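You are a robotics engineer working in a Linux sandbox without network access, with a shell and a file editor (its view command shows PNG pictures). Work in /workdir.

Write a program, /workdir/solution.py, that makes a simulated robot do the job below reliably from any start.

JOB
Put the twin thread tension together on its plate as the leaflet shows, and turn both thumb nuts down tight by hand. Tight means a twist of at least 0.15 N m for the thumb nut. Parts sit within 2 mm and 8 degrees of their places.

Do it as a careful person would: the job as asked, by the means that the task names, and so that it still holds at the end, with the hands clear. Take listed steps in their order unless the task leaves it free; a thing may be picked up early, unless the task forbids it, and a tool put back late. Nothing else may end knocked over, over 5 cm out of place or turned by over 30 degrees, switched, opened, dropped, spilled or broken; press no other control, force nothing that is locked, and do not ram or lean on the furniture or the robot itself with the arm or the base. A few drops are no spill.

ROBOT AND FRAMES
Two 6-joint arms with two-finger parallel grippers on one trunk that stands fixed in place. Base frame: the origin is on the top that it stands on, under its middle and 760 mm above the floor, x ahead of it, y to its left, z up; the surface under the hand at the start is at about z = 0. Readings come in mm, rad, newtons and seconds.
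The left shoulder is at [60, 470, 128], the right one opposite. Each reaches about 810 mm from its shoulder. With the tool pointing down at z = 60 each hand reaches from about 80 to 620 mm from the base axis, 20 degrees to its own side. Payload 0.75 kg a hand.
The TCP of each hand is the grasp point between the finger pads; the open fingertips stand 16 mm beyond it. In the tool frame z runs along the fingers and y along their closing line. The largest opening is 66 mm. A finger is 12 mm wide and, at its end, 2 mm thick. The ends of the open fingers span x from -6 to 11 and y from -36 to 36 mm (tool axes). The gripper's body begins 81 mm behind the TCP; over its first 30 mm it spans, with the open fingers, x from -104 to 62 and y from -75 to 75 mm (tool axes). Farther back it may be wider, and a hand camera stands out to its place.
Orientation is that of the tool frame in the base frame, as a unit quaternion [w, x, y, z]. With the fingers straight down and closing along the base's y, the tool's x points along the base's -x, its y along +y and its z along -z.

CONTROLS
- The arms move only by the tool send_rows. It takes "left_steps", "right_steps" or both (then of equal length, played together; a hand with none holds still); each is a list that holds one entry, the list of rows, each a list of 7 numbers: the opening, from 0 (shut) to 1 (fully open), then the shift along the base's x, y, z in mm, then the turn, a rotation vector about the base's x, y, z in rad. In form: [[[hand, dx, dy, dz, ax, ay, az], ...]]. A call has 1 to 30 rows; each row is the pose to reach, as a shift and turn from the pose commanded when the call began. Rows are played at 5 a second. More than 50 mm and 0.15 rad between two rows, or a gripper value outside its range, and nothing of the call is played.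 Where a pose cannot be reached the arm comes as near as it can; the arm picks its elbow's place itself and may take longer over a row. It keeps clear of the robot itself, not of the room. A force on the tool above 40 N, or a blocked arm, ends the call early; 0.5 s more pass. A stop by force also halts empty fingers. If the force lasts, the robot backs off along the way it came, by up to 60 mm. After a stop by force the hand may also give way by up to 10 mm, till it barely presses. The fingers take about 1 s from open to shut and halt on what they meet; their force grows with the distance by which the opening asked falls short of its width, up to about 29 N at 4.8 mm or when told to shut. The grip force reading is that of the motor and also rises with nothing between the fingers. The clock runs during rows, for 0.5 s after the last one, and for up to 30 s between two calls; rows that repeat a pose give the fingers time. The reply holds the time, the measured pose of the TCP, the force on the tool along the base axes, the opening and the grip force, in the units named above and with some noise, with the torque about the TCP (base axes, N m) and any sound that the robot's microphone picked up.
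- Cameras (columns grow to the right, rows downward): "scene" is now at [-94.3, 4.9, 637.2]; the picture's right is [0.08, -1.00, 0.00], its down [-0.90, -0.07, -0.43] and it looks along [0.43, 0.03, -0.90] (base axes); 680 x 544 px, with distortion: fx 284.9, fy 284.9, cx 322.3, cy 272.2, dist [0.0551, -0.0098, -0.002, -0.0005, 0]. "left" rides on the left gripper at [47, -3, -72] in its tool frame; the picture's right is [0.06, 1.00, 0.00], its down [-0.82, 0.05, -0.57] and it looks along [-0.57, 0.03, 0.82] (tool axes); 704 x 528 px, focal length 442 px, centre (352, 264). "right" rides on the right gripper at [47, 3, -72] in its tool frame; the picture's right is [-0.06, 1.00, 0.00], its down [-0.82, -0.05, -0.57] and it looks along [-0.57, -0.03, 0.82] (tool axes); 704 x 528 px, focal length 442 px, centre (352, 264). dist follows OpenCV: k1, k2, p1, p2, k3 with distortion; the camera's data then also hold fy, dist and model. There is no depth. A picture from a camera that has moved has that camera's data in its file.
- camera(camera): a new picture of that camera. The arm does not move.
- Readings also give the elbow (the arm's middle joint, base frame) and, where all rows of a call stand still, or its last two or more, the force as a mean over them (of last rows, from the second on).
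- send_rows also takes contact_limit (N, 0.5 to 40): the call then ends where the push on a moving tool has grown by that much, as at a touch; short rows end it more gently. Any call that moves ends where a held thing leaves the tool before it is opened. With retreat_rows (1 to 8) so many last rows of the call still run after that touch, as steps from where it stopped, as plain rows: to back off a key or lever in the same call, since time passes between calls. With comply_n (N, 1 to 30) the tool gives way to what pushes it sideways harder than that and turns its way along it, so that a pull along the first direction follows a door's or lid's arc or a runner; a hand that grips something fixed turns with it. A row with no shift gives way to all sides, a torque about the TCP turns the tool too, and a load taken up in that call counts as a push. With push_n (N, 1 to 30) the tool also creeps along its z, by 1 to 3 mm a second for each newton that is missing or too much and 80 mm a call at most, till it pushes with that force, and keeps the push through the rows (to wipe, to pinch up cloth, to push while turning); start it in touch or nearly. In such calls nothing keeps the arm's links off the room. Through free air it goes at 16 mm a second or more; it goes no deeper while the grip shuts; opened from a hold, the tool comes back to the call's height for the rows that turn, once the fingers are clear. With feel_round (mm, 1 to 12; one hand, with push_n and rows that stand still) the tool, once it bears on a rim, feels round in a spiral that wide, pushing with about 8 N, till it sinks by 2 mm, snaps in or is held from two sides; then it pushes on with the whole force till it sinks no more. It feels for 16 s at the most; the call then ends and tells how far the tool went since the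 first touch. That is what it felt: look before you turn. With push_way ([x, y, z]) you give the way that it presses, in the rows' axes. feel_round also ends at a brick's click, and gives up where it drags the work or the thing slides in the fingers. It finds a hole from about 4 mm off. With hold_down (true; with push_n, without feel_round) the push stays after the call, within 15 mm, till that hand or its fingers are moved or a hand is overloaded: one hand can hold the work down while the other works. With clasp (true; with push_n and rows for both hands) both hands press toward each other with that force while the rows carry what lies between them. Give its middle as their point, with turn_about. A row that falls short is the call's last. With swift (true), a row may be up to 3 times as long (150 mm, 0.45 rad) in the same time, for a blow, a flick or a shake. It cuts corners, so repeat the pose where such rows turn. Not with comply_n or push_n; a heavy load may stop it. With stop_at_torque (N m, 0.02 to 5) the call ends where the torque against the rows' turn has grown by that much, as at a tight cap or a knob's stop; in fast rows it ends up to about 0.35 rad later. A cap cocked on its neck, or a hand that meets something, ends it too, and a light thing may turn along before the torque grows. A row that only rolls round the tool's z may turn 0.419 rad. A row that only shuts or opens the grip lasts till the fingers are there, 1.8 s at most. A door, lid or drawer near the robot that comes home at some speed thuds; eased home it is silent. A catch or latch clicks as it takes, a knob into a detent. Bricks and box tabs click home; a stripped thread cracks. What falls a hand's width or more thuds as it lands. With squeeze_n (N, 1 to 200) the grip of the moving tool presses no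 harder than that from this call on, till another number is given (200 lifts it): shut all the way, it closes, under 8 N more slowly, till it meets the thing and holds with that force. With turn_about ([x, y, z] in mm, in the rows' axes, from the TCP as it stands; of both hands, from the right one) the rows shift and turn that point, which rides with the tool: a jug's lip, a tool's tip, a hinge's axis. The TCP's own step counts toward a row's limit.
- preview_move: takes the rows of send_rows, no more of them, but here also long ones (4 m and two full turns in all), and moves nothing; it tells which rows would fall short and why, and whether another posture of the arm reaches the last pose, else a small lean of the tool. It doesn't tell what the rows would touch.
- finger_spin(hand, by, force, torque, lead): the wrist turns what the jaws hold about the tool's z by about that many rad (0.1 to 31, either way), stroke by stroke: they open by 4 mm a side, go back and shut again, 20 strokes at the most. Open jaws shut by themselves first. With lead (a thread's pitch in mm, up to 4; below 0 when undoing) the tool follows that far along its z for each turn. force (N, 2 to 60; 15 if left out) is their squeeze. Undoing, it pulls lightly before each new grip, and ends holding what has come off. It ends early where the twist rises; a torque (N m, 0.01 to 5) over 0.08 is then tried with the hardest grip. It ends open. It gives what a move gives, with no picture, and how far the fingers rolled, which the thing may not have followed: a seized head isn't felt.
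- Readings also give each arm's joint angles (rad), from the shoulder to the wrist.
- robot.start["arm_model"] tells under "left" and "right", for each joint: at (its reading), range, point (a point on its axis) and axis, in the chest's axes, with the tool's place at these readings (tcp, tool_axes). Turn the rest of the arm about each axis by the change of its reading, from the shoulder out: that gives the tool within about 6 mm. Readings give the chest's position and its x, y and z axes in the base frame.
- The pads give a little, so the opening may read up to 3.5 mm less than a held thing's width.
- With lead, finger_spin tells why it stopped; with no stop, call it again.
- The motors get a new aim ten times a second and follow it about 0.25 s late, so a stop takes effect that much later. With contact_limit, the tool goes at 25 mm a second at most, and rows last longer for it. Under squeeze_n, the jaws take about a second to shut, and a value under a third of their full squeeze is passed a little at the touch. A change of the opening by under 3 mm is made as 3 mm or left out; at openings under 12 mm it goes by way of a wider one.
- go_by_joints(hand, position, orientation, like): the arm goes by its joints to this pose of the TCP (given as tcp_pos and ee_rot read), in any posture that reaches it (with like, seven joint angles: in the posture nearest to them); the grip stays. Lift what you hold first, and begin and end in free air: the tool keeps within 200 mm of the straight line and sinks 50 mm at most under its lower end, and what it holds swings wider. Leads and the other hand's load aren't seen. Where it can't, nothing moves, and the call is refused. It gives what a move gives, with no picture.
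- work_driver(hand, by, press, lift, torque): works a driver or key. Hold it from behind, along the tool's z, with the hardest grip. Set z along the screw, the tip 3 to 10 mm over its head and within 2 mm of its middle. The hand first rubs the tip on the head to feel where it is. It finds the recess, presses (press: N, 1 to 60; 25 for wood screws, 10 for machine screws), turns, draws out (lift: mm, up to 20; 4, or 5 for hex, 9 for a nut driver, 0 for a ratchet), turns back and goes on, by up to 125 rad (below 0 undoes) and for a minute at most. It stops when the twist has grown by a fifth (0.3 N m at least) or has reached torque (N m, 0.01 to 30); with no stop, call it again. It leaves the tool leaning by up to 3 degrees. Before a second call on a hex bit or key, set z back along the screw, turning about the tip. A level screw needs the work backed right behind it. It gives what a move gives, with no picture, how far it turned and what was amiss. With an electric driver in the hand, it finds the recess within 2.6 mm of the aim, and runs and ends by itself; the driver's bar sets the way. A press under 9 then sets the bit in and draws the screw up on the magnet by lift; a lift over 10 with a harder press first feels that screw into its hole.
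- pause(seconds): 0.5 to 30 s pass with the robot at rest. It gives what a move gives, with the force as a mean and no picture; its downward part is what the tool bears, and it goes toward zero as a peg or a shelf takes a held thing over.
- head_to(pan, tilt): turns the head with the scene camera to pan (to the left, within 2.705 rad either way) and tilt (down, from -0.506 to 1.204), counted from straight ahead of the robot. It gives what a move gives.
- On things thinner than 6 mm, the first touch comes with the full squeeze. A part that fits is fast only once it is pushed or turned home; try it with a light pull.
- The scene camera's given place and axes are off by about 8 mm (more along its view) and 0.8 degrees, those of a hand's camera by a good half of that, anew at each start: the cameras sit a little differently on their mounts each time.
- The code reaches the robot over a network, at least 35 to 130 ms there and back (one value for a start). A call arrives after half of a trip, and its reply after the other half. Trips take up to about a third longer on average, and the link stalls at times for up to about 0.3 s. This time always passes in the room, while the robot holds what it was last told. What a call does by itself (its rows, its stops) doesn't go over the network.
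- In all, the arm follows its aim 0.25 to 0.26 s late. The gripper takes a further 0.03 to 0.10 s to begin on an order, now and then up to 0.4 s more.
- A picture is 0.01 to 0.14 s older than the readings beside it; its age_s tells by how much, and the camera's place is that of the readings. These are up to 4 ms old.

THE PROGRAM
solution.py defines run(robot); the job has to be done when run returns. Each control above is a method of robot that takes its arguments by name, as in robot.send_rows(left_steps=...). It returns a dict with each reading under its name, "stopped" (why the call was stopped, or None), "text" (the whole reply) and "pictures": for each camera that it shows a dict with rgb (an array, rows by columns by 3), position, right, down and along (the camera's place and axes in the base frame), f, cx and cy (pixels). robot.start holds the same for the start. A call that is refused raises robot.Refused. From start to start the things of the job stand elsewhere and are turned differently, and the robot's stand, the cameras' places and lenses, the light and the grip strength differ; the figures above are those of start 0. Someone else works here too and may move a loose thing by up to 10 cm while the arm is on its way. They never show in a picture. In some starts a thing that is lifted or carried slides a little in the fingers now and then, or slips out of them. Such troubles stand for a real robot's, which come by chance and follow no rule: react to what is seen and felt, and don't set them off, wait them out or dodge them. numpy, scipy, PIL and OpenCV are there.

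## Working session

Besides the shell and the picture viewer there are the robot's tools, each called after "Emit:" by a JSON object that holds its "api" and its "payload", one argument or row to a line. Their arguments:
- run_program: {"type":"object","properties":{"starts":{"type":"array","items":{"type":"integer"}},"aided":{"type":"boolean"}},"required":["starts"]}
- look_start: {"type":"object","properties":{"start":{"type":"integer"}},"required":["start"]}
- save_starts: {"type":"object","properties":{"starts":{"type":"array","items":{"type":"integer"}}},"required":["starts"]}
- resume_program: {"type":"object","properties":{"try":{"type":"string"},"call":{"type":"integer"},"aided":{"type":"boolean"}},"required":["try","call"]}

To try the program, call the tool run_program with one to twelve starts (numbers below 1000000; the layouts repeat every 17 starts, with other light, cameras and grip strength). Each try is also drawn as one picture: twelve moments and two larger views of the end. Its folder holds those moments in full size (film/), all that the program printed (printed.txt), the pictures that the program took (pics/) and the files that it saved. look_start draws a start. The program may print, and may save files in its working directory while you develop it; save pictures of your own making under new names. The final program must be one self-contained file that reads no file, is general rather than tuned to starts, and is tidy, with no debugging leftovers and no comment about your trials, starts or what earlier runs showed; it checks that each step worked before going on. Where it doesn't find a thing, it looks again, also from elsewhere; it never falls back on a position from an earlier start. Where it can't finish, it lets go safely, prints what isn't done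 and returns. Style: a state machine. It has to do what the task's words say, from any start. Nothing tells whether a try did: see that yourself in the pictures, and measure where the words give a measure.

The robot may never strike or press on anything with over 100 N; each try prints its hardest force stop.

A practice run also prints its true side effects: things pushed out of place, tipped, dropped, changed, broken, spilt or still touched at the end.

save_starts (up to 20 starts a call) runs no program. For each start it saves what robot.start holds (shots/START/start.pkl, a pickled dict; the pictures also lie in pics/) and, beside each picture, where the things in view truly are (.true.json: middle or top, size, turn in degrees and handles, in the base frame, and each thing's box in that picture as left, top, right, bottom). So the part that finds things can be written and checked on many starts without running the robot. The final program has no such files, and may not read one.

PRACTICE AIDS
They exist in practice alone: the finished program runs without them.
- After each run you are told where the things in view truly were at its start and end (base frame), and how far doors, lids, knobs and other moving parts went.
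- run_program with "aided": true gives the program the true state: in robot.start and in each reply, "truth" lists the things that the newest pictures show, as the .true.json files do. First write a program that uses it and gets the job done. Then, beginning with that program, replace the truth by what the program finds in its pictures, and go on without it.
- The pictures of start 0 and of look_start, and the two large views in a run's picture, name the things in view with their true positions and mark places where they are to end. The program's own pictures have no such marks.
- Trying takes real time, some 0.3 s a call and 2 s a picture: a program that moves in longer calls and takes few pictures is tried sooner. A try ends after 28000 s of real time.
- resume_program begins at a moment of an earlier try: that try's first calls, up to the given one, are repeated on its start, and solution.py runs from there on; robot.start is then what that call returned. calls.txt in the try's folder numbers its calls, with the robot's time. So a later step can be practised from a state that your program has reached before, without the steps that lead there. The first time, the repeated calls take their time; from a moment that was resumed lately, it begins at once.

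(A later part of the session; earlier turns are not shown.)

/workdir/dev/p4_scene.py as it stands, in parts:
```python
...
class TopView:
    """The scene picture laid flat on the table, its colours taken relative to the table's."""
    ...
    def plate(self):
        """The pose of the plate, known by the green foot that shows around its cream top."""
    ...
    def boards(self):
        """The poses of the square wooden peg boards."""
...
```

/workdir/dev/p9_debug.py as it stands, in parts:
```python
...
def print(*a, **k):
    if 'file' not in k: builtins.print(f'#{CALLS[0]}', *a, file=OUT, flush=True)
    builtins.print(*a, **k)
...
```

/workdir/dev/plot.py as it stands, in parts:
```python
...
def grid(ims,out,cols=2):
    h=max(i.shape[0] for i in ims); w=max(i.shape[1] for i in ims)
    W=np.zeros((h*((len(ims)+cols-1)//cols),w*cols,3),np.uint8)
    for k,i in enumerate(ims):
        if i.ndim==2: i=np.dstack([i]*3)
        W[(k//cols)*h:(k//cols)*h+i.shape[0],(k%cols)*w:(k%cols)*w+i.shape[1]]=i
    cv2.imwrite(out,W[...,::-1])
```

```bash
cd /workdir; cat dev/p7_job.py; cat dev/p9_debug.py
```

```text
# ---------------------------------------------------------------- the job

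Grasp = namedtuple('Grasp', 'yaw lean pinch')


def sure(fit, what, least=0.6):
    if fit.share < least:
        raise Trouble(f'{what} is not where it was expected')
    return fit.pose


def tilt(pose):
    return math.acos(np.clip(pose[2, 2], -1, 1))


class Station:
    """A stud, the arm on its side, and what that arm knows of the things around it."""

    def __init__(self, robot, name, side):
        self.name, self.side, self.arm = name, side, Arm(robot, name, side)
        self.tip = stud_foot(side) + (STUD_TIP - SLAB_TOP) * Z
        self.rest = fingers_down(np.array([220.0, side * 370, 200]))
        self.stack, self.pegged = [], []
        self.plate = self.board = self.shift = None

    @property
    def seat(self):
        return stud_foot(self.side) + Z * sum(kind.height for kind, _ in self.stack)


class Job:
    """The state machine. Each state is a method that returns the next state."""
    TRIES = 8

    def __init__(self, robot):
        self.robot = robot
        self.stations = [Station(robot, 'left', 1), Station(robot, 'right', -1)]
        self.steps = [(kind, station) for kind in LEAFLET_ORDER for station in self.stations]
        self.kind, self.station = self.steps[0]
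        self.view = self.part = self.grasp = self.grip = None
        self.troubles = 0

    @property
    def arm(self):
        return self.station.arm

    def outline(self, eye):
        return part_outline(self.kind, eye)

    def plate_outline(self, eye):
        return plate_outline(eye, [part for station in self.stations for part in station.stack])

    def run(self):
        state = self.prepare
        while state:
            try:
                state = state()
            except (Trouble, self.robot.Refused) as trouble:
                print(f'{self.station.name} {self.kind.name}: {trouble}')
                self.troubles += 1
                state = self.retreat if self.troubles < self.TRIES else None

    # -- finding things

    def prepare(self):
        for station in self.stations:
            station.arm.anchor()
            station.arm.move(station.rest)
            station.arm.calibrate()
        return self.survey

    def survey(self):
        self.view = TopView(self.robot.camera(camera='scene')['pictures']['scene'])
        rough = self.view.plate()
        if rough is None:
            raise Trouble('the plate is not in view')
        for station in self.stations:
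            arm = station.arm
            if station.plate is None:
                arm.move(fingers_down(carry(rough, 0.6 * station.tip * Y) + (-25, 0, 175)))
                fit = arm.measure(arm.look(), self.plate_outline, rough, (20, 0.08), 150 * Z, 130)
                station.plate = arm.learn(sure(fit, 'the plate'))
                station.shift = (station.plate - rough)[:3, 3] * (1, 1, 0)
                arm.move(station.rest)
            boards = sorted(self.view.boards(), key=lambda board: -station.side * board[1, 3])
            station.board = frame(station.shift) @ boards[0] if boards else None
        return self.seek

    def seek(self):
        return self.seek_on_table if self.kind is NUT else self.seek_on_board

    def seek_on_board(self):
        station, arm = self.station, self.arm
        if station.board is None:
            raise Trouble('the peg board is not in view')
        arm.opening = FULL_OPENING
        arm.move(fingers_down(station.board[:3, 3] + 170 * Z, -1.2 * station.side, (-45, 0, 0)))
        shot = arm.look()
        board = sure(arm.measure(shot, board_outline, station.board, (15, 0.06), 150 * Z, 130), 'the peg board')
        station.pegged = []
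        for peg in PEGS:
            shares = {kind: arm.measure(shot, partial(part_outline, kind), board @ frame(peg), (1.5, 0.005)).share
                      for kind in (PAD, DISC, SPRING)}
            station.pegged += [(kind, peg) for kind in shares if shares[kind] == max(*shares.values(), 0.65)][:1]
        fit = arm.measure(shot, partial(board_outline, parts=station.pegged), board, (5, 0.03))
        station.board = arm.learn(fit.pose)
        pegs = [peg for kind, peg in station.pegged if kind is self.kind]
        if not pegs:
            raise Trouble('it is not on the peg board')
        self.part = station.board @ frame(pegs[0])
        self.choose_grasp()
        return self.take

    def seek_on_table(self):
        station, arm = self.station, self.arm
        places = [place + station.shift for place in self.view.nuts()]
        for other in self.stations:
            if len(other.stack) == len(LEAFLET_ORDER):
                fitted = at_height(carry(station.plate, other.tip)[None], self.view.eye, TopView.LEVEL)[0]
                places = [place for place in places if np.linalg.norm((place - fitted)[:2]) > 25]
        if not places:
            raise Trouble('it is not in view')
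        self.part = frame(max(places[:len(self.steps)], key=lambda place: station.side * place[1]))
        self.choose_grasp()
        arm.opening = FULL_OPENING
        arm.move(self.at_part(160), self.at_part(95))
        self.part = sure(arm.measure(arm.look(), self.outline, self.part, (10, 0.01), reach=100), 'it')
        self.choose_grasp()
        return self.take

    # -- taking a part

    def at_part(self, height=0):
        """The tool's pose for the chosen grasp, this far above the part."""
        return fingers_down(self.part[:3, 3] + height * Z, self.grasp.yaw, self.grasp.pinch, self.grasp.lean)

    def clearance(self, pose):
        """The least gap between the hand and the things around the part, the leaflet included."""
        station, points = self.station, carry(pose, hand_points(2 * self.kind.radius + 16))
        posts = [(carry(station.plate, (0, y, SLAB_TOP)), 42) for y in (-55, -20, 20, 55)]
        posts += [(carry(station.plate, other.tip + 10 * Z), 17) for other in self.stations]
        if station.board is not None:
            posts += [(carry(station.board, peg + SPRING.height * Z), 12) for peg in PEGS]
        gaps = [np.maximum(np.linalg.norm(points[:, :2] - top[:2], axis=1) - radius, points[:, 2] - top[2])
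                for top, radius in posts if np.linalg.norm(top[:2] - self.part[:2, 3]) > 15]
        leaflet = max(self.part[0, 3] + 30, station.plate[0, 3] + 90) + 0.49 * points[:, 2]
        return np.min(gaps + [leaflet - points[:, 0]])

    def choose_grasp(self):
        """Takes the grasp with the most room around it among those that the arm can reach."""
        arm, side = self.arm, self.station.side
        out = unit((self.part[:3, 3] - arm.chain.shoulder) * (1, 1, 0))
        outward = math.atan2(out[1], out[0])
        depth = FINGERTIP + 4 if self.kind is NUT else FINGERTIP - 4
        rated = []
        for lean in (0, 0.3):
            pinch = np.array([PINCH_X + 2 if lean else PINCH_X * (self.kind is not NUT), 0, depth])
            for yaw in outward + np.arange(-3, 3.1, 0.15):
                if -2.8 < side * yaw < 1.8:
                    self.grasp = Grasp(yaw, lean, pinch)
                    merit = min(self.clearance(self.at_part()), 25) - 3 * abs(yaw - outward) - 100 * lean
                    rated.append((merit, self.grasp))
        for _, self.grasp in sorted(rated, key=lambda item: -item[0]):
            if arm.can_move(self.at_part(100), self.at_part(), frame(-4 * out) @ self.at_part()):
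                return
        raise Trouble('no grasp reaches it')

    def holds(self):
        return self.arm.opening == 0 and -6 < self.arm.width - 2 * self.kind.radius < 2

    def take(self):
        kind, arm, pinch = self.kind, self.arm, self.grasp.pinch
        arm.opening = 2 * kind.radius + 16
        arm.move(self.at_part(75), self.at_part(42))
        self.part = sure(arm.measure(arm.look(), self.outline, self.part, (5, 0.005), reach=30), 'it')
        arm.settle(self.at_part(4), pinch, 2, 3, 4)
        self.part = sure(arm.measure(arm.look(), self.outline, self.part, (3, 0.005)), 'it')
        arm.settle(self.at_part(), pinch, 0.8, 2.5, 2)
        arm.set_fingers(0, squeeze_n=12 if kind is PAD else 200)
        if not self.holds():
            raise Trouble('the fingers did not close on it')
        fit = arm.measure(arm.look(), self.outline, self.part, (2, 0.03), kind.height * Z)
        self.grip = inverse(arm.pose) @ sure(fit, 'it')
        arm.move(lifted(arm.pose, 20), step=5)
        return self.bring

    # -- putting it on its stud

    def over_stud(self, height):
        """The tool's pose that holds the part upright on the stud's axis, this far above the tip."""
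        plate, pose = self.station.plate, fingers_down(np.zeros(3))
        pose = frame(axes=turn_onto((pose @ self.grip)[:3, 2], plate[:3, 2])) @ pose
        return frame(carry(plate, self.station.tip + height * Z) - carry(pose, self.grip[:3, 3])) @ pose

    def compare(self, slack=(1.5, 0.006), slide=(2, 0.05)):
        """Looks at the held part and the plate; gives the part's pose from the tip of the stud."""
        station, arm = self.station, self.arm
        shot = arm.look()
        part = sure(arm.measure(shot, self.outline, arm.pose @ self.grip, slide, self.kind.height * Z), 'it', 0.5)
        self.grip = inverse(arm.pose) @ part
        shot.block(carry(inverse(arm.mount) @ self.grip, part_hull(self.kind)))
        station.plate = sure(arm.measure(shot, self.plate_outline, station.plate, slack, station.tip), 'the plate')
        return inverse(station.plate @ frame(station.tip)) @ part

    def bring(self):
        arm, over = self.arm, self.over_stud(28)
        arm.move(lifted(arm.pose, max(over[2, 3] - arm.pose[2, 3], 0)), over)
        self.compare((5, 0.02), (3, 0.1))
        return self.thread

    def thread(self):
        arm = self.arm
        arm.settle(self.over_stud(8), self.grip[:3, 3], 1.5, 2, 4)
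        self.compare()
        arm.settle(self.over_stud(3.5), self.grip[:3, 3], 0.6, 1.5, 3)
        part, stalls = self.compare(), 0
        for _ in range(16):
            height, aside = part[2, 3], np.linalg.norm(part[:2, 3])
            if height < -2.2 and aside < 1.5:
                return self.start_nut if self.kind is NUT else self.lower
            if tilt(part) > 0.2 or aside > 5 or stalls > 5:
                break
            if aside > (1.0 if stalls == 0 else 0.5) and (height > 1 or stalls > 1):
                arm.nudge([BASE, WRIST], [0, 1], -part[:2, 3], self.grip[:3, 3])
            else:
                arm.nudge([SHOULDER], [2], [-3], self.grip[:3, 3])
            part = self.compare()
            stalls = stalls + 1 if height - 0.4 < part[2, 3] < 1 else 0
        raise Trouble('it did not go onto the stud')

    def lower(self):
        station, arm = self.station, self.arm
        drop = FINGERTIP - self.grip[2, 3] + 6
        place = carry(station.plate, station.seat + max(drop, 3) * Z)
        arm.move(frame(place - carry(arm.pose, self.grip[:3, 3])) @ arm.pose, step=4)
        if self.compare()[2, 3] > -8:
            raise Trouble('it does not slide down the stud')
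        arm.let_go(2 * self.kind.radius + 14)
        return self.check

    def check(self):
        station, arm, seat = self.station, self.arm, self.station.seat
        station.stack.append((self.kind, seat))
        arm.move(lifted(arm.pose, carry(station.plate, station.tip)[2] + 45 - arm.pose[2, 3]), step=12)
        shot = arm.look()
        station.plate = arm.measure(shot, self.plate_outline, station.plate, (3, 0.015), station.tip).pose
        fit = arm.measure(shot, self.outline, station.plate @ frame(seat), (2, 0.01))
        print('SEATED', station.name, self.kind.name, carry(inverse(station.plate), fit.pose[:3, 3]) - seat, fit.share)
        return self.advance

    def advance(self):
        arm = self.arm
        arm.move(lifted(arm.pose, 20), self.station.rest)
        self.steps.pop(0)
        self.troubles = 0
        if not self.steps:
            return None
        self.kind, self.station = self.steps[0]
        return self.seek

    # -- turning a nut down

    def see_nut(self):
        station, arm = self.station, self.arm
        shot = arm.look()
        nut = arm.measure(shot, self.outline, self.part, (3, 0.03), NUT.height * Z).pose
        shot.block(carry(inverse(arm.pose @ arm.mount) @ nut, part_hull(NUT)))
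        station.plate = arm.measure(shot, self.plate_outline, station.plate, (3, 0.015), station.tip).pose
        self.part = nut
        seen = inverse(station.plate @ frame(station.tip)) @ nut
        print('NUT', seen[:3, 3], seen[:2, 2] * 57.3, 'in tool', (inverse(arm.pose) @ nut)[:3, 3], 'tool tilt', (inverse(station.plate) @ arm.pose)[:2, 2] * 57.3)
        return seen

    def start_nut(self):
        self.part = self.arm.pose @ self.grip
        self.arm.let_go(40)
        return self.tighten

    def tighten(self):
        station, arm = self.station, self.arm
        for stroke in range(20):
            height = self.see_nut()[2, 3]
            self.grip = frame((0, 0, FINGERTIP + 2), np.diag([-1.0, 1, -1]))
            arm.settle(self.over_stud(height), self.grip[:3, 3], 1.2, 2.5, 2.5)
            arm.roll(-1.5)
            arm.set_fingers(0, squeeze_n=200)
            try:
                arm.roll(3, step=0.4 if height > -7.5 else 0.11, stop_at_torque=0.25)
            except Trouble as trouble:
                print(trouble)
                break
            finally:
                print('TWIST', arm.twist, arm.aim - arm.angles, arm.width)
            arm.set_fingers(40)
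            arm.roll(-1.5)
        for k in range(6):
            arm.roll(0.02)
            print('TWIST', arm.twist, arm.aim - arm.angles, arm.angles[ROLL])
            if arm.twist > 0.3: break
        arm.let_go(40)
        self.see_nut()
        return self.check

    # -- when a step has failed

    def retreat(self):
        arm = self.arm
        if not self.holds():
            arm.let_go(max(arm.width + 10, 2 * self.kind.radius + 16))
        arm.move(lifted(arm.pose, max(150 - arm.pose[2, 3], 0)), step=12)
        arm.anchor()
        if self.holds():
            return self.bring
        arm.opening = FULL_OPENING
        arm.move(self.station.rest)
        return self.survey


def run(robot):
    Job(robot).run()


import pickle, json, sys, time
np.set_printoptions(precision=2, suppress=True, linewidth=220)
LOG = dict(moves=[], fits=[], shots=[], states=[], scenes=[])
CALLS = [0]
TAG = ['']
OUT = open('trace.txt', 'w')
def trace(*a): print(*a, file=OUT, flush=True)
import builtins
def print(*a, **k):
    if 'file' not in k: builtins.print(f'#{CALLS[0]}', *a, file=OUT, flush=True)
    builtins.print(*a, **k)
class Spy:
    def __init__(s, r): s.r = r; s.start = r.start; s.Refused = r.Refused; s.truth = None
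    def __getattr__(s, n):
        f = getattr(s.r, n)
        def g(**k):
            CALLS[0] += 1
            out = f(**k)
            if out.get('truth'): s.truth = out['truth']
            extra = [l for l in out['text'].split('\n') if l and not l.startswith(('left_', 'right_', 'chest', 'head', 'clock')) and 'joints allow' not in l]
            if n == 'camera' and k['camera'] == 'scene': LOG['scenes'].append(dict(call=CALLS[0], truth=out.get('truth'), **{a: b for a, b in out['pictures']['scene'].items() if a != 'rgb'})); trace(f'   #{CALLS[0]} scene')
            elif n not in ('send_rows', 'camera'): trace(f'   #{CALLS[0]} {n}', ' | '.join(extra)[:200])
            elif n == 'send_rows' and extra and (out['stopped'] or len(extra) > 1 or 'rows' not in extra[0][:40]): trace(f'   #{CALLS[0]} !!', ' | '.join(extra)[:500])
            return out
        return g
_send = Arm.send
def send(self, aims, rest=1, **o):
    q0, a0 = self.angles, self.aim
    who = sys._getframe(1).f_code.co_name
    try: _send(self, aims, rest, **o)
    finally:
        LOG['moves'].append(dict(call=CALLS[0], arm=self.name, who=who, q0=q0, a0=a0, aims=np.array(aims[-3:]), want=getattr(self, 'want', None), got=self.angles, n=len(aims), force=self.force, tag=TAG[0], tcp=self.chain.pose(self.angles)[0][:3, 3], clock=self.reply['clock']))
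        e = self.pose[:3, 3] - self.want[:3, 3] if who == 'move' and self.want is not None else ''
        trace(f'   #{CALLS[0]} {self.name[0]} {who[:5]} n={len(aims)} daim', np.round((aims[-1] - a0) * 1000).astype(int), 'dq', np.round((self.angles - q0) * 1000).astype(int), 'lead', np.round((self.aim - self.angles) * 1000).astype(int), 'at', np.round(self.pose[:3, 3], 1), 'F', self.force, 'w', self.width, 'err', e)
Arm.send = send
_plan = Arm.plan
def plan(self, goals, step):
    self.want = goals[-1] if goals else None
    return _plan(self, goals, step)
Arm.plan = plan
_snap = Arm.snap
def snap(self):
    s = _snap(self); s.call = CALLS[0]; s.k = 0
    LOG['shots'].append(dict(call=s.call, arm=self.name, pose=self.pose, mount=self.mount, width=self.width, read=s.read, angles=self.angles, bias=self.bias, truth=self.robot.truth))
    return s
Arm.snap = snap
_measure = Arm.measure
def measure(self, shot, outline, expected, *a, **k):
    fit = _measure(self, shot, outline, expected, *a, **k); pose, share, count = fit; count = int(count)
    T = inverse(self.pose @ self.mount) @ pose
    name = getattr(outline, '__name__', None) or outline.func.__name__ + ''.join(' ' + x.name for x in outline.args if hasattr(x, 'name'))
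    if share > 0.5 or not name.startswith('part_outline'): trace(f'   #{shot.call} fit {name} {share:.2f}/{count} at', pose[:3, 3], 'moved', pose[:3, 3] - expected[:3, 3], 'tilt', pose[:2, 2] * 57.3)
    pts, px, n, t = shot.lay(outline, T)
    state = np.zeros(len(px), int)
    if len(px):
        off, st = shot.steps(px, n, t, 2.5); state = np.where(shot.clear(px), np.where((np.abs(off) < 1.2) & (st > 5), 1, 2), 0)
    LOG['fits'].append(dict(call=shot.call, arm=self.name, T=T, px=px.astype(np.float32), state=state, share=share, count=count, expected=inverse(self.pose @ self.mount) @ expected, tag=TAG[0], name=name))
    return fit
Arm.measure = measure
_compare = Job.compare
def compare(self, *a, **k):
    p = _compare(self, *a, **k); trace(f'   #{CALLS[0]} OFFSET', p[:3, 3], 'tilt', p[:2, 2] * 57.3, 'grip', self.grip[:3, 3], self.grip[:2, 2] * 57.3); return p
Job.compare = compare
def plain(v):
    if isinstance(v, (Station, Arm, Chain)): return ('obj', type(v).__name__, {k: plain(x) for k, x in vars(v).items() if k not in ('robot', 'reply')})
    if isinstance(v, Kind): return ('kind', v.name)
    if hasattr(v, '_fields'): return ('named', type(v).__name__, [plain(x) for x in v])
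    if isinstance(v, np.ndarray): return ('arr', v.tolist())
    if isinstance(v, list): return [plain(x) for x in v]
    if isinstance(v, tuple): return ('tup', [plain(x) for x in v])
    if isinstance(v, (np.floating, np.integer, np.bool_)): return v.item()
    if isinstance(v, (int, float, str, bool)) or v is None: return v
    return None
def spy_state(name):
    f = getattr(Job, name)
    def g(self):
        TAG[0] = f'{self.station.name} {self.kind.name} {name}'
        trace(f'== #{CALLS[0]} {TAG[0]} t={self.arm.reply.get("clock")}')
        LOG['states'].append(dict(call=CALLS[0], name=name, stations=plain(self.stations), left=len(self.steps), rest={k: plain(v) for k, v in vars(self).items() if k not in ('robot', 'stations', 'steps', 'station')}))
        return f(self)
    g.__name__ = name
    setattr(Job, name, g)
for name in 'prepare survey seek_on_board seek_on_table take bring thread lower check advance start_nut tighten retreat give_up set_down finish run_down press search fetch'.split():
    if hasattr(Job, name): spy_state(name)
_run = run
def run(robot):
    t0 = time.process_time()
    try: _run(Spy(robot))
    finally:
        import gzip
        pickle.dump(LOG, gzip.open('log.pkl.gz', 'wb'))
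        print('cpu', round(time.process_time() - t0), 'calls', CALLS[0])
```

```bash
cd /workdir; cat dev/show.py dev/runs.py; ls start0 start0/pics; ls runs/014_start5 | head -20; tail -60 runs/014_start5/trace.txt | cut -c1-220
```

```text
import sys,gzip,pickle,glob,argparse
sys.path.insert(0,'/workdir/dev'); from plot import *; from runs import *
a=argparse.ArgumentParser(); a.add_argument('run'); a.add_argument('calls',nargs='*',type=int); a.add_argument('-c',type=int,default=2); a.add_argument('-s',type=float,default=1); a.add_argument('--crop'); a.add_argument('--raw',action='store_true'); a.add_argument('-o',default='/tmp/a.png'); a.add_argument('--all',action='store_true')
a=a.parse_args(); pass
L=load_run(a.run); ims=[]
for c in a.calls or [s['call'] for s in L['shots']]:
    im=image(L,c); s=a.s
    im=np.ascontiguousarray(cv2.resize(im,None,fx=s,fy=s,interpolation=cv2.INTER_CUBIC if s>1 else cv2.INTER_AREA))
    for f in L['fits']:
        if f['call']!=c or a.raw or (f['share']<0.3 and not a.all): continue
        for p,k in zip(f['px'],f['state']):
            if np.abs(p).max()<3000: cv2.circle(im,tuple(np.round(((p+0.5)*s-0.5)*16).astype(int)),int(16*max(1,s*0.5)),[(0,0,255),(0,220,0),(255,0,0)][k],-1,cv2.LINE_AA,4)
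    if a.crop:
        x0,y0,x1,y1=[int(int(v)*s) for v in a.crop.split(',')]; im=np.ascontiguousarray(im[y0:y1,x0:x1])
    cv2.putText(im,str(c),(4,16),0,0.6,(255,0,255),2); ims.append(im)
grid(ims,a.o,a.c)
import glob,gzip,pickle,cv2,json,re,numpy as np
def find_run(r):
    g=sorted(glob.glob(f'/workdir/runs/{r}')) or sorted(glob.glob(f'/workdir/runs/{r}*')); return g[0]
def load_run(r):
    run=find_run(r); L=pickle.load(gzip.open(run+'/log.pkl.gz'))
    files=sorted([f for f in glob.glob(run+'/pics/*.png') if not f.split('/')[-1].startswith('000') and 'scene' not in f],key=lambda f:int(f.split('/')[-1].split('_')[0]))
    files=files[len(files)-len(L['shots']):]
    L['file']={s['call']:f for s,f in zip(L['shots'],files)}; L['shot']={s['call']:s for s in L['shots']}; L['run']=run
    return L
def image(L,c): return np.ascontiguousarray(cv2.imread(L['file'][c])[...,::-1])
def picture(L,c):
    r=L['shot'][c]['read']
    return dict(rgb=image(L,c),f=442.4,cx=352,cy=264,position=r[:3,3],right=r[:3,0],down=r[:3,1],along=r[:3,2])
start0:
pics

start0/pics:
000_left.json
000_left.png
000_right.json
000_right.png
000_scene.json
000_scene.png
calls.txt
film
film.png
log.pkl.gz
pics
printed.txt
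solution.py
trace.txt
   #366 preview_move every row is in reach
   #367 l move n=21 daim [   33   423   -44     2  -372 -1464] dq [   20   403   -44     1  -363 -1467] lead [ 4  3  0  2 -5 -2] at [298.6 311.8 116.2] F [0.5 1.5 5. ] w 66.0 err [0.42 0.36 1.22]
   #368 fit outline 0.92/18 at [294.92 302.51 -35.4 ] moved [ -3.24  -8.95 -35.4 ] tilt [-0.04  0.11]
   #369 preview_move every row is in reach
== #369 left thumb nut take t=593.6
   #370 l move n=6 daim [  32  180  144    0 -324    5] dq [  33  182  140    0 -321    3] lead [ 3  1  5  3 -8  0] at [296.4 302.   28.2] F [ 1.3 -0.6  5.2] w 44.8 err [ 1.46 -0.54  1.62]
   #371 fit outline 0.42/15 at [295.37 301.74 -32.74] moved [ 0.45 -0.77  2.66] tilt [-0.05  0.1 ]
#371 left thumb nut: it is not where it was expected
== #371 left thumb nut retreat t=596.1
   #372 l move n=1 daim [-1 -1 -6 -1  4  0] dq [2 1 0 0 0 1] lead [ 0 -2 -1  2 -4 -1] at [295.9 301.8  27.7] F [-3.4  3.6  2. ] w 44.8 err 
   #373 l set_f n=1 daim [0 0 0 0 0 0] dq [-1 -1  2  3 -3 -2] lead [ 1 -1 -3 -1 -1  1] at [295.7 301.7  27.5] F [-1.   0.8 -1.4] w 55.2 err 
   #374 l move n=12 daim [   0 -233 -246   -2  450    4] dq [   2 -203 -242   -1  452    0] lead [ -1 -31  -6  -1  -3   5] at [296.5 300.7 150.7] F [ 1.3 -1.8 -6.7] w 55.2 err [ 0.81 -1.    0.66]
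   #375 go_by_joints 
   #376 l move n=19 daim [ -65 -400  146    0  239 1461] dq [ -61 -377  142    2  238 1457] lead [ -3 -23   3   0   2   5] at [220.  369.5 199.8] F [ 5.9 -5.1  2. ] w 66.0 err [ 0.01 -0.47 -0.17]
== #376 left thumb nut survey t=608.5
   #377 scene
== #377 left thumb nut seek_on_table t=608.5
   #378 preview_move every row is in reach
   #379 l move n=21 daim [   33   423   -44     1  -372 -1464] dq [   28   400   -42     1  -362 -1456] lead [ 2  1  1  1 -8 -4] at [297.8 311.3 115.8] F [0.7 0.9 5.4] w 66.0 err [-0.38 -0.13  0.85]
   #380 fit outline 0.92/16 at [294.96 302.28 -36.29] moved [ -3.21  -9.18 -36.29] tilt [-0.04  0.11]
   #381 preview_move every row is in reach
== #381 left thumb nut take t=614.3
   #382 l move n=6 daim [  33  183  144   -3 -327    0] dq [  29  178  141   -5 -319   -3] lead [  5   5   5   3 -17  -1] at [296.2 303.4  28.7] F [1.2 0.1 5.7] w 44.8 err [1.22 1.08 3.03]
   #383 fit outline 0.43/15 at [295.58 301.86 -31.8 ] moved [ 0.62 -0.42  4.49] tilt [-0.04  0.11]
#383 left thumb nut: it is not where it was expected
== #383 left thumb nut retreat t=616.9
   #384 l move n=1 daim [-3 -6 -6 -1 13  0] dq [-1  1  0  2  1 -3] lead [ 3 -2 -1  0 -5  1] at [295.9 303.5  28.5] F [ 0.5 -1.2  3. ] w 44.8 err 
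   #385 l set_f n=1 daim [0 0 0 0 0 0] dq [ 1 -1  4 -2 -8  2] lead [ 2 -1 -5  2  2 -1] at [295.9 303.6  27.7] F [ 1.  -1.4  4.4] w 55.2 err 
   #386 l move n=12 daim [   0 -233 -244    1  446   -3] dq [   2 -205 -234    2  446   -2] lead [  0 -29 -14   1   3  -3] at [295.4 302.9 149. ] F [ 1.4 -1.3 -6. ] w 55.2 err [-0.49 -0.71 -1.03]
   #387 go_by_joints 
   #388 l move n=19 daim [ -62 -396  135    0  243 1465] dq [ -58 -379  136   -2  241 1461] lead [ -4 -16   0   2   2   5] at [219.3 370.8 199.9] F [ 5.3 -3.8  0.5] w 66.0 err [-0.69  0.84 -0.09]
== #388 left thumb nut survey t=629.0
   #389 scene
== #389 left thumb nut seek_on_table t=629.0
   #390 preview_move every row is in reach
   #391 l move n=21 daim [   33   423   -44     4  -372 -1464] dq [   28   404   -44     4  -362 -1455] lead [ 1  3 -1  1 -8 -4] at [297.2 311.5 115.8] F [0.  0.9 5.2] w 66.0 err [-0.98  0.07  0.85]
   #392 fit outline 0.92/16 at [294.9  302.45 -36.21] moved [ -3.27  -9.01 -36.21] tilt [-0.05  0.11]
   #393 preview_move every row is in reach
== #393 left thumb nut take t=634.7
   #394 l move n=6 daim [  32  182  145   -3 -327    0] dq [  36  189  135   -5 -324    3] lead [ -3  -5   9   3 -11  -8] at [296.3 300.6  26.8] F [ 1.2 -0.1  5.5] w 44.8 err [ 1.4  -1.83  1.05]
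   #395 fit outline 0.41/15 at [295.04 302.02 -32.75] moved [ 0.15 -0.43  3.45] tilt [-0.05  0.1 ]
#395 left thumb nut: it is not where it was expected
== #395 left thumb nut retreat t=637.2
   #396 l move n=1 daim [  1   0 -10  -1   7   5] dq [-1  2  1  2  0 -3] lead [-1 -6 -2  0 -4  0] at [295.9 300.9  26.2] F [-1.1  1.   2.6] w 44.8 err 
   #397 l set_f n=1 daim [0 0 0 0 0 0] dq [1 0 0 0 0 2] lead [-1 -7 -1  0 -4 -2] at [295.9 300.7  26.2] F [-2.2  1.2  1.1] w 55.2 err 
   #398 l move n=12 daim [   0 -230 -248    3  456   -1] dq [   3 -209 -239    0  454   -3] lead [ -4 -28 -10   3  -2  -1] at [295.7 300.  150.3] F [ 2.1 -1.8 -6.7] w 55.2 err [-0.19 -0.7   0.29]
   #399 go_by_joints 
   #400 l move n=19 daim [ -70 -403  148    0  235 1460] dq [ -71 -389  150   -2  229 1452] lead [  3 -13  -4   0   7   9] at [219.9 371.5 199.5] F [ 6.7 -6.1  3.2] w 66.0 err [-0.1   1.5  -0.53]
== #400 left thumb nut survey t=649.2
   #401 scene
== #401 left thumb nut seek_on_table t=649.2
   #402 preview_move every row is in reach
   #403 l move n=21 daim [   33   423   -44     4  -372 -1464] dq [   35   415   -52     3  -361 -1450] lead [ 1 -4  4  1 -4 -6] at [299.  310.2 115.1] F [0.4 0.4 4.9] w 66.0 err [ 0.82 -1.23  0.14]
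   #404 fit outline 0.96/18 at [295.   302.31 -35.37] moved [ -3.16  -9.15 -35.37] tilt [-0.04  0.11]
   #405 preview_move every row is in reach
== #405 left thumb nut take t=655.0
   #406 l move n=6 daim [  32  180  143   -3 -324    0] dq [  35  179  142   -6 -320    1] lead [-2 -3  5  3 -8 -7] at [295.7 301.3  27.1] F [ 0.9 -0.2  5.3] w 44.8 err [ 0.7  -1.    0.51]
   #407 fit outline 0.50/15 at [295.21 301.88 -33.56] moved [ 0.21 -0.43  1.8 ] tilt [-0.04  0.11]
#407 left thumb nut: it is not where it was expected
#407 cpu 105 calls 407
```

View /workdir/start0/pics/000_scene.png

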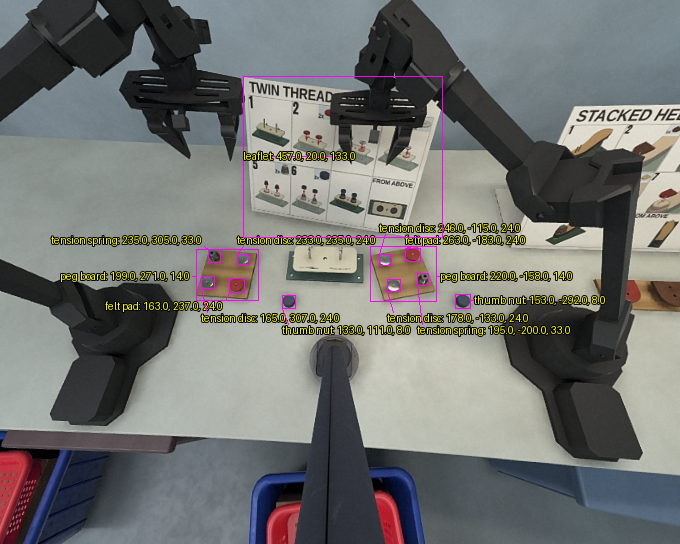

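```bash
cd /workdir; python dev/show.py 014_start5 320 323 368 371 -c 2 -s 1.0 --all; ls runs/002_start3/pics | head -30; ls runs/003_start0/pics | head; ls runs/003_start0
```

```text
000_left.json
000_left.png
000_right.json
000_right.png
000_scene.json
000_scene.png
000_left.json
000_left.png
000_right.json
000_right.png
000_scene.json
000_scene.png
003_right.json
003_right.png
005_right.json
005_right.png
calls.txt
film
film.png
log.pkl
pics
printed.txt
solution.py
```

View /tmp/a.png

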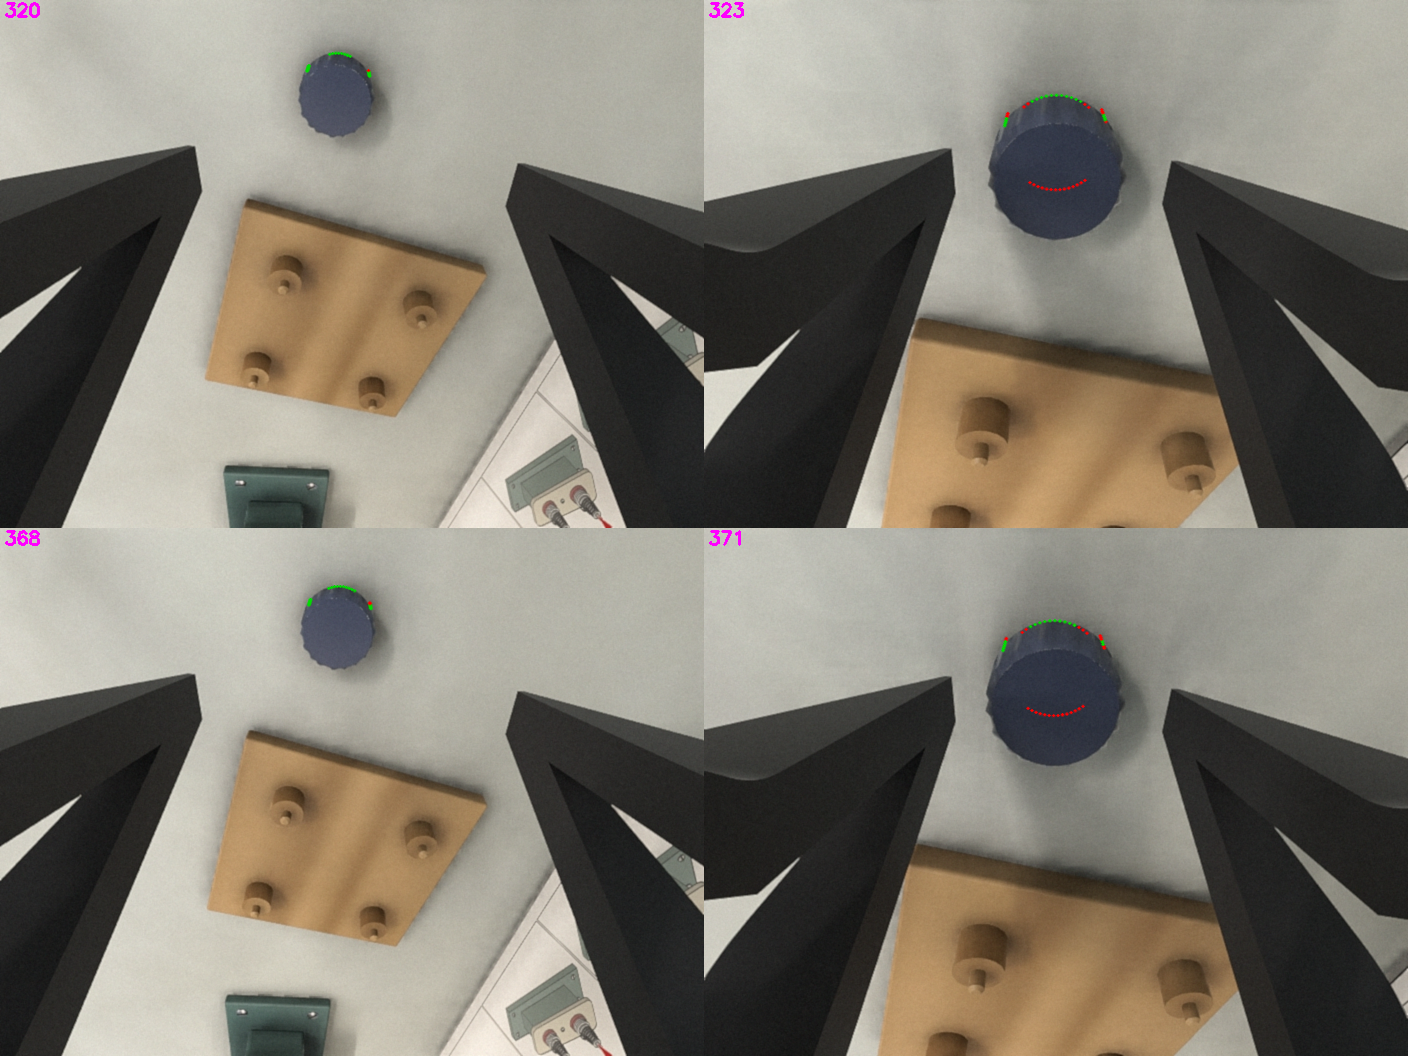

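Emit:
{"api": "save_starts", "payload": {
  "starts": [102,103,104,105,106,107,108,109,110,111,112,113,114,115,116,117,118,127,144,161]
}}

```text
shots/102: start.pkl, pics/000_scene.true.json, pics/000_right.true.json, pics/000_left.true.json
shots/103: start.pkl, pics/000_scene.true.json, pics/000_right.true.json, pics/000_left.true.json
shots/104: start.pkl, pics/000_scene.true.json, pics/000_right.true.json, pics/000_left.true.json
shots/105: start.pkl, pics/000_scene.true.json, pics/000_right.true.json, pics/000_left.true.json
shots/106: start.pkl, pics/000_scene.true.json, pics/000_right.true.json, pics/000_left.true.json
shots/107: start.pkl, pics/000_scene.true.json, pics/000_right.true.json, pics/000_left.true.json
shots/108: start.pkl, pics/000_scene.true.json, pics/000_right.true.json, pics/000_left.true.json
shots/109: start.pkl, pics/000_scene.true.json, pics/000_right.true.json, pics/000_left.true.json
shots/110: start.pkl, pics/000_scene.true.json, pics/000_right.true.json, pics/000_left.true.json
shots/111: start.pkl, pics/000_scene.true.json, pics/000_right.true.json, pics/000_left.true.json
shots/112: start.pkl, pics/000_scene.true.json, pics/000_right.true.json, pics/000_left.true.json
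shots/113: start.pkl, pics/000_scene.true.json, pics/000_right.true.json, pics/000_left.true.json
shots/114: start.pkl, pics/000_scene.true.json, pics/000_right.true.json, pics/000_left.true.json
shots/115: start.pkl, pics/000_scene.true.json, pics/000_right.true.json, pics/000_left.true.json
shots/116: start.pkl, pics/000_scene.true.json, pics/000_right.true.json, pics/000_left.true.json
shots/117: start.pkl, pics/000_scene.true.json, pics/000_right.true.json, pics/000_left.true.json
shots/118: start.pkl, pics/000_scene.true.json, pics/000_right.true.json, pics/000_left.true.json
shots/127: start.pkl, pics/000_scene.true.json, pics/000_right.true.json, pics/000_left.true.json
shots/144: start.pkl, pics/000_scene.true.json, pics/000_right.true.json, pics/000_left.true.json
shots/161: start.pkl, pics/000_scene.true.json, pics/000_right.true.json, pics/000_left.true.json
```

```bash
cd /workdir; cat dev/common.py dev/plot.py; ls runs/014_start8/pics | grep scene; python - <<'E'
import json
print(json.dumps(json.load(open('/workdir/shots/8/pics/000_scene.true.json')))[:2500])
E
```

```text
import pickle,sys,time,glob,json
sys.path.insert(0,'/workdir/dev'); from plot import *; from viz import *; from kin import *
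np.set_printoptions(precision=2,suppress=True,linewidth=200)
def darkmask(s):
    dark=(s.rgb.max(axis=2)<62)&(np.ptp(s.rgb,axis=2)<14); dark=cv2.morphologyEx(dark.astype(np.uint8),cv2.MORPH_OPEN,np.ones((5,5))); s.blocked=cv2.dilate(dark,np.ones((15,15)))
from runs import *
import numpy as np, cv2
COL=[(255,0,0),(0,150,0),(0,0,255),(200,0,200),(0,170,170),(200,140,0),(0,0,0)]
def panel(series,title='',w=700,h=300,lines=True):
    im=np.full((h,w,3),255,np.uint8)
    xs=np.concatenate([np.asarray(s[0],float) for s in series]); ys=np.concatenate([np.asarray(s[1],float) for s in series])
    x0,x1,y0,y1=xs.min(),xs.max(),ys.min(),ys.max()
    x1+=1e-9;y1+=1e-9
    f=lambda x,y:(int(55+(x-x0)/(x1-x0)*(w-65)),int(h-22-(y-y0)/(y1-y0)*(h-40)))
    for t in np.linspace(0,1,5):
        cv2.line(im,f(x0,y0+t*(y1-y0)),f(x1,y0+t*(y1-y0)),(220,220,220)); cv2.line(im,f(x0+t*(x1-x0),y0),f(x0+t*(x1-x0),y1),(220,220,220))
        cv2.putText(im,f'{y0+t*(y1-y0):.2f}',(0,f(x0,y0+t*(y1-y0))[1]+4),0,0.4,(0,0,0)); cv2.putText(im,f'{x0+t*(x1-x0):.1f}',(f(x0+t*(x1-x0),y0)[0]-25,h-5),0,0.4,(0,0,0))
    for s,c in zip(series,COL*9):
        P=[f(a,b) for a,b in zip(*s[:2])]
        for i,p in enumerate(P):
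            cv2.circle(im,p,2,c,-1)
            if i and lines: cv2.line(im,P[i-1],p,c,1,cv2.LINE_AA)
    cv2.putText(im,title,(60,14),0,0.5,(0,0,0))
    return im
def grid(ims,out,cols=2):
    h=max(i.shape[0] for i in ims); w=max(i.shape[1] for i in ims)
    W=np.zeros((h*((len(ims)+cols-1)//cols),w*cols,3),np.uint8)
    for k,i in enumerate(ims):
        if i.ndim==2: i=np.dstack([i]*3)
        W[(k//cols)*h:(k//cols)*h+i.shape[0],(k%cols)*w:(k%cols)*w+i.shape[1]]=i
    cv2.imwrite(out,W[...,::-1])
000_scene.json
000_scene.png
008_scene.json
008_scene.png
545_scene.json
545_scene.png
610_scene.json
610_scene.png
{"time_s": 0.0, "things": [{"name": "felt pad", "centre": [235.0, 109.0, 24.0], "size": [34.0, 34.0, 4.0], "yaw": -73.0, "tilt": 0, "foot_top_z": [22.0, 26.0], "box": [229, 280, 243, 294]}, {"name": "tension disc", "centre": [215.0, 176.0, 24.0], "size": [30.0, 30.0, 4.0], "yaw": -73.0, "tilt": 0, "foot_top_z": [22.0, 26.0], "box": [201, 296, 215, 308]}, {"name": "tension disc", "centre": [302.0, 130.0, 24.0], "size": [30.0, 30.0, 4.0], "yaw": -73.0, "tilt": 0, "foot_top_z": [22.0, 26.0], "box": [218, 261, 230, 271]}, {"name": "tension spring", "centre": [282.0, 197.0, 33.0], "size": [24.0, 24.0, 22.0], "yaw": -73.0, "tilt": 0, "foot_top_z": [22.0, 44.0], "box": [191, 272, 203, 283]}, {"name": "felt pad", "centre": [295.0, -336.0, 24.0], "size": [34.0, 34.0, 4.0], "yaw": -86.0, "tilt": 0, "foot_top_z": [22.0, 26.0], "box": [388, 225, 402, 236]}, {"name": "tension disc", "centre": [220.0, -271.0, 24.0], "size": [30.0, 30.0, 4.0], "yaw": -86.0, "tilt": 0, "foot_top_z": [22.0, 26.0], "box": [376, 253, 388, 263]}, {"name": "tension disc", "centre": [290.0, -266.0, 24.0], "size": [30.0, 30.0, 4.0], "yaw": -86.0, "tilt": 0, "foot_top_z": [22.0, 26.0], "box": [366, 233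, 377, 242]}, {"name": "tension spring", "centre": [225.0, -340.0, 33.0], "size": [24.0, 24.0, 22.0], "yaw": -86.0, "tilt": 0, "foot_top_z": [22.0, 44.0], "box": [401, 244, 412, 255]}, {"name": "thumb nut", "centre": [220.0, 267.0, 8.0], "size": [29.0, 29.0, 15.0], "yaw": 21.0, "tilt": 0, "foot_top_z": [0.0, 15.0], "box": [163, 305, 179, 318]}, {"name": "thumb nut", "centre": [50.0, -341.0, 8.0], "size": [29.0, 29.0, 15.0], "yaw": 36.0, "tilt": 0, "foot_top_z": [0.0, 15.0], "box": [427, 307, 441, 321]}, {"name": "leaflet", "centre": [475.0, -107.0, 133.0], "size": [420.0, 193.0, 265.0], "yaw": -84.0, "tilt": 0, "foot_top_z": [0.0, 265.0], "box": [187, 87, 378, 249]}, {"name": "peg board", "centre": [259.0, 153.0, 14.0], "size": [124.0, 124.0, 28.0], "yaw": -73.0, "tilt": 0, "foot_top_z": [0.0, 28.0], "box": [185, 257, 252, 319]}, {"name": "peg board", "centre": [257.0, -303.0, 14.0], "size": [124.0, 124.0, 28.0], "yaw": -86.0, "tilt": 0, "foot_top_z": [0.0, 28.0], "box": [358, 224, 419, 274]}]}
```

```bash
cd /workdir; cat > dev/t_scene.py <<'E'
import sys,glob,pickle,json,os
sys.path.insert(0,'/workdir/dev'); from plot import *
src=''.join(open(f'/workdir/dev/{p}.py').read() for p in 'p1_geom p2_edges p3_models p4_scene'.split()); exec(src)
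np.set_printoptions(precision=2,suppress=True,linewidth=200)
def starts():
    for d in sorted(glob.glob('/workdir/shots/*'),key=lambda d:int(d.split('/')[-1])):
        S=pickle.load(open(d+'/start.pkl','rb')); T=json.load(open(d+'/pics/000_scene.true.json'))['things']
        yield int(d.split('/')[-1]),S,T
if __name__=='__main__':
    ims=[]
    for n,S,T in starts():
        v=TopView(S['pictures']['scene'])
        nuts=[np.array(t['centre']) for t in T if t['name']=='thumb nut']
        f=v.nuts()
        print(n,len(nuts),[('OK' if min([np.linalg.norm((p-q)[:2]) for q in nuts]+[99])<30 else tuple(p[:2].astype(int).tolist())) for p in f], v.plate() is not None, len(v.boards()))
        if n in map(int,sys.argv[1:]): ims.append(np.clip(v.shade*150,0,255).astype(np.uint8))
    if ims: grid(ims,'/tmp/a.png',2)
E
python dev/t_scene.py 8 110 127 144 161 5 2 16
```

```text
0 2 ['OK', 'OK'] True 2
1 2 ['OK', 'OK'] True 2
2 2 ['OK', 'OK', (294, 256)] True 2
3 2 ['OK', 'OK'] True 2
4 2 ['OK', 'OK'] True 2
5 2 ['OK', 'OK', (-98, -554), (-98, -384), (-98, -598), (-98, -342)] True 2
6 2 ['OK', 'OK'] True 2
7 2 ['OK', 'OK'] True 2
8 2 ['OK', 'OK', (-98, -550), (-98, -388), (-98, -352), (-98, -598)] True 2
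9 2 ['OK', 'OK'] True 2
10 2 ['OK', 'OK'] True 2
11 2 ['OK', 'OK'] True 2
12 2 ['OK', 'OK'] True 2
13 2 ['OK', 'OK'] True 2
14 2 ['OK', 'OK'] True 2
15 2 ['OK', 'OK'] True 2
16 2 ['OK', 'OK'] True 2
102 2 ['OK', 'OK'] True 2
103 2 ['OK', 'OK'] True 2
104 2 ['OK', 'OK', (-98, -410), (-98, -576), (-98, -374)] True 2
105 2 ['OK', 'OK'] True 2
106 2 ['OK', 'OK'] True 2
107 2 ['OK', 'OK'] True 2
108 2 ['OK', 'OK'] True 2
109 2 ['OK', 'OK'] True 2
110 2 ['OK', 'OK'] True 2
111 2 ['OK', 'OK'] True 2
112 2 ['OK', 'OK'] True 2
113 2 ['OK', 'OK'] True 2
114 2 ['OK', 'OK'] True 2
115 2 ['OK', 'OK'] True 2
116 2 ['OK', 'OK'] True 2
117 2 ['OK', 'OK'] True 2
118 2 ['OK', 'OK'] True 2
127 2 ['OK', 'OK'] True 2
144 2 ['OK', 'OK'] True 2
161 2 ['OK', 'OK'] True 2
```

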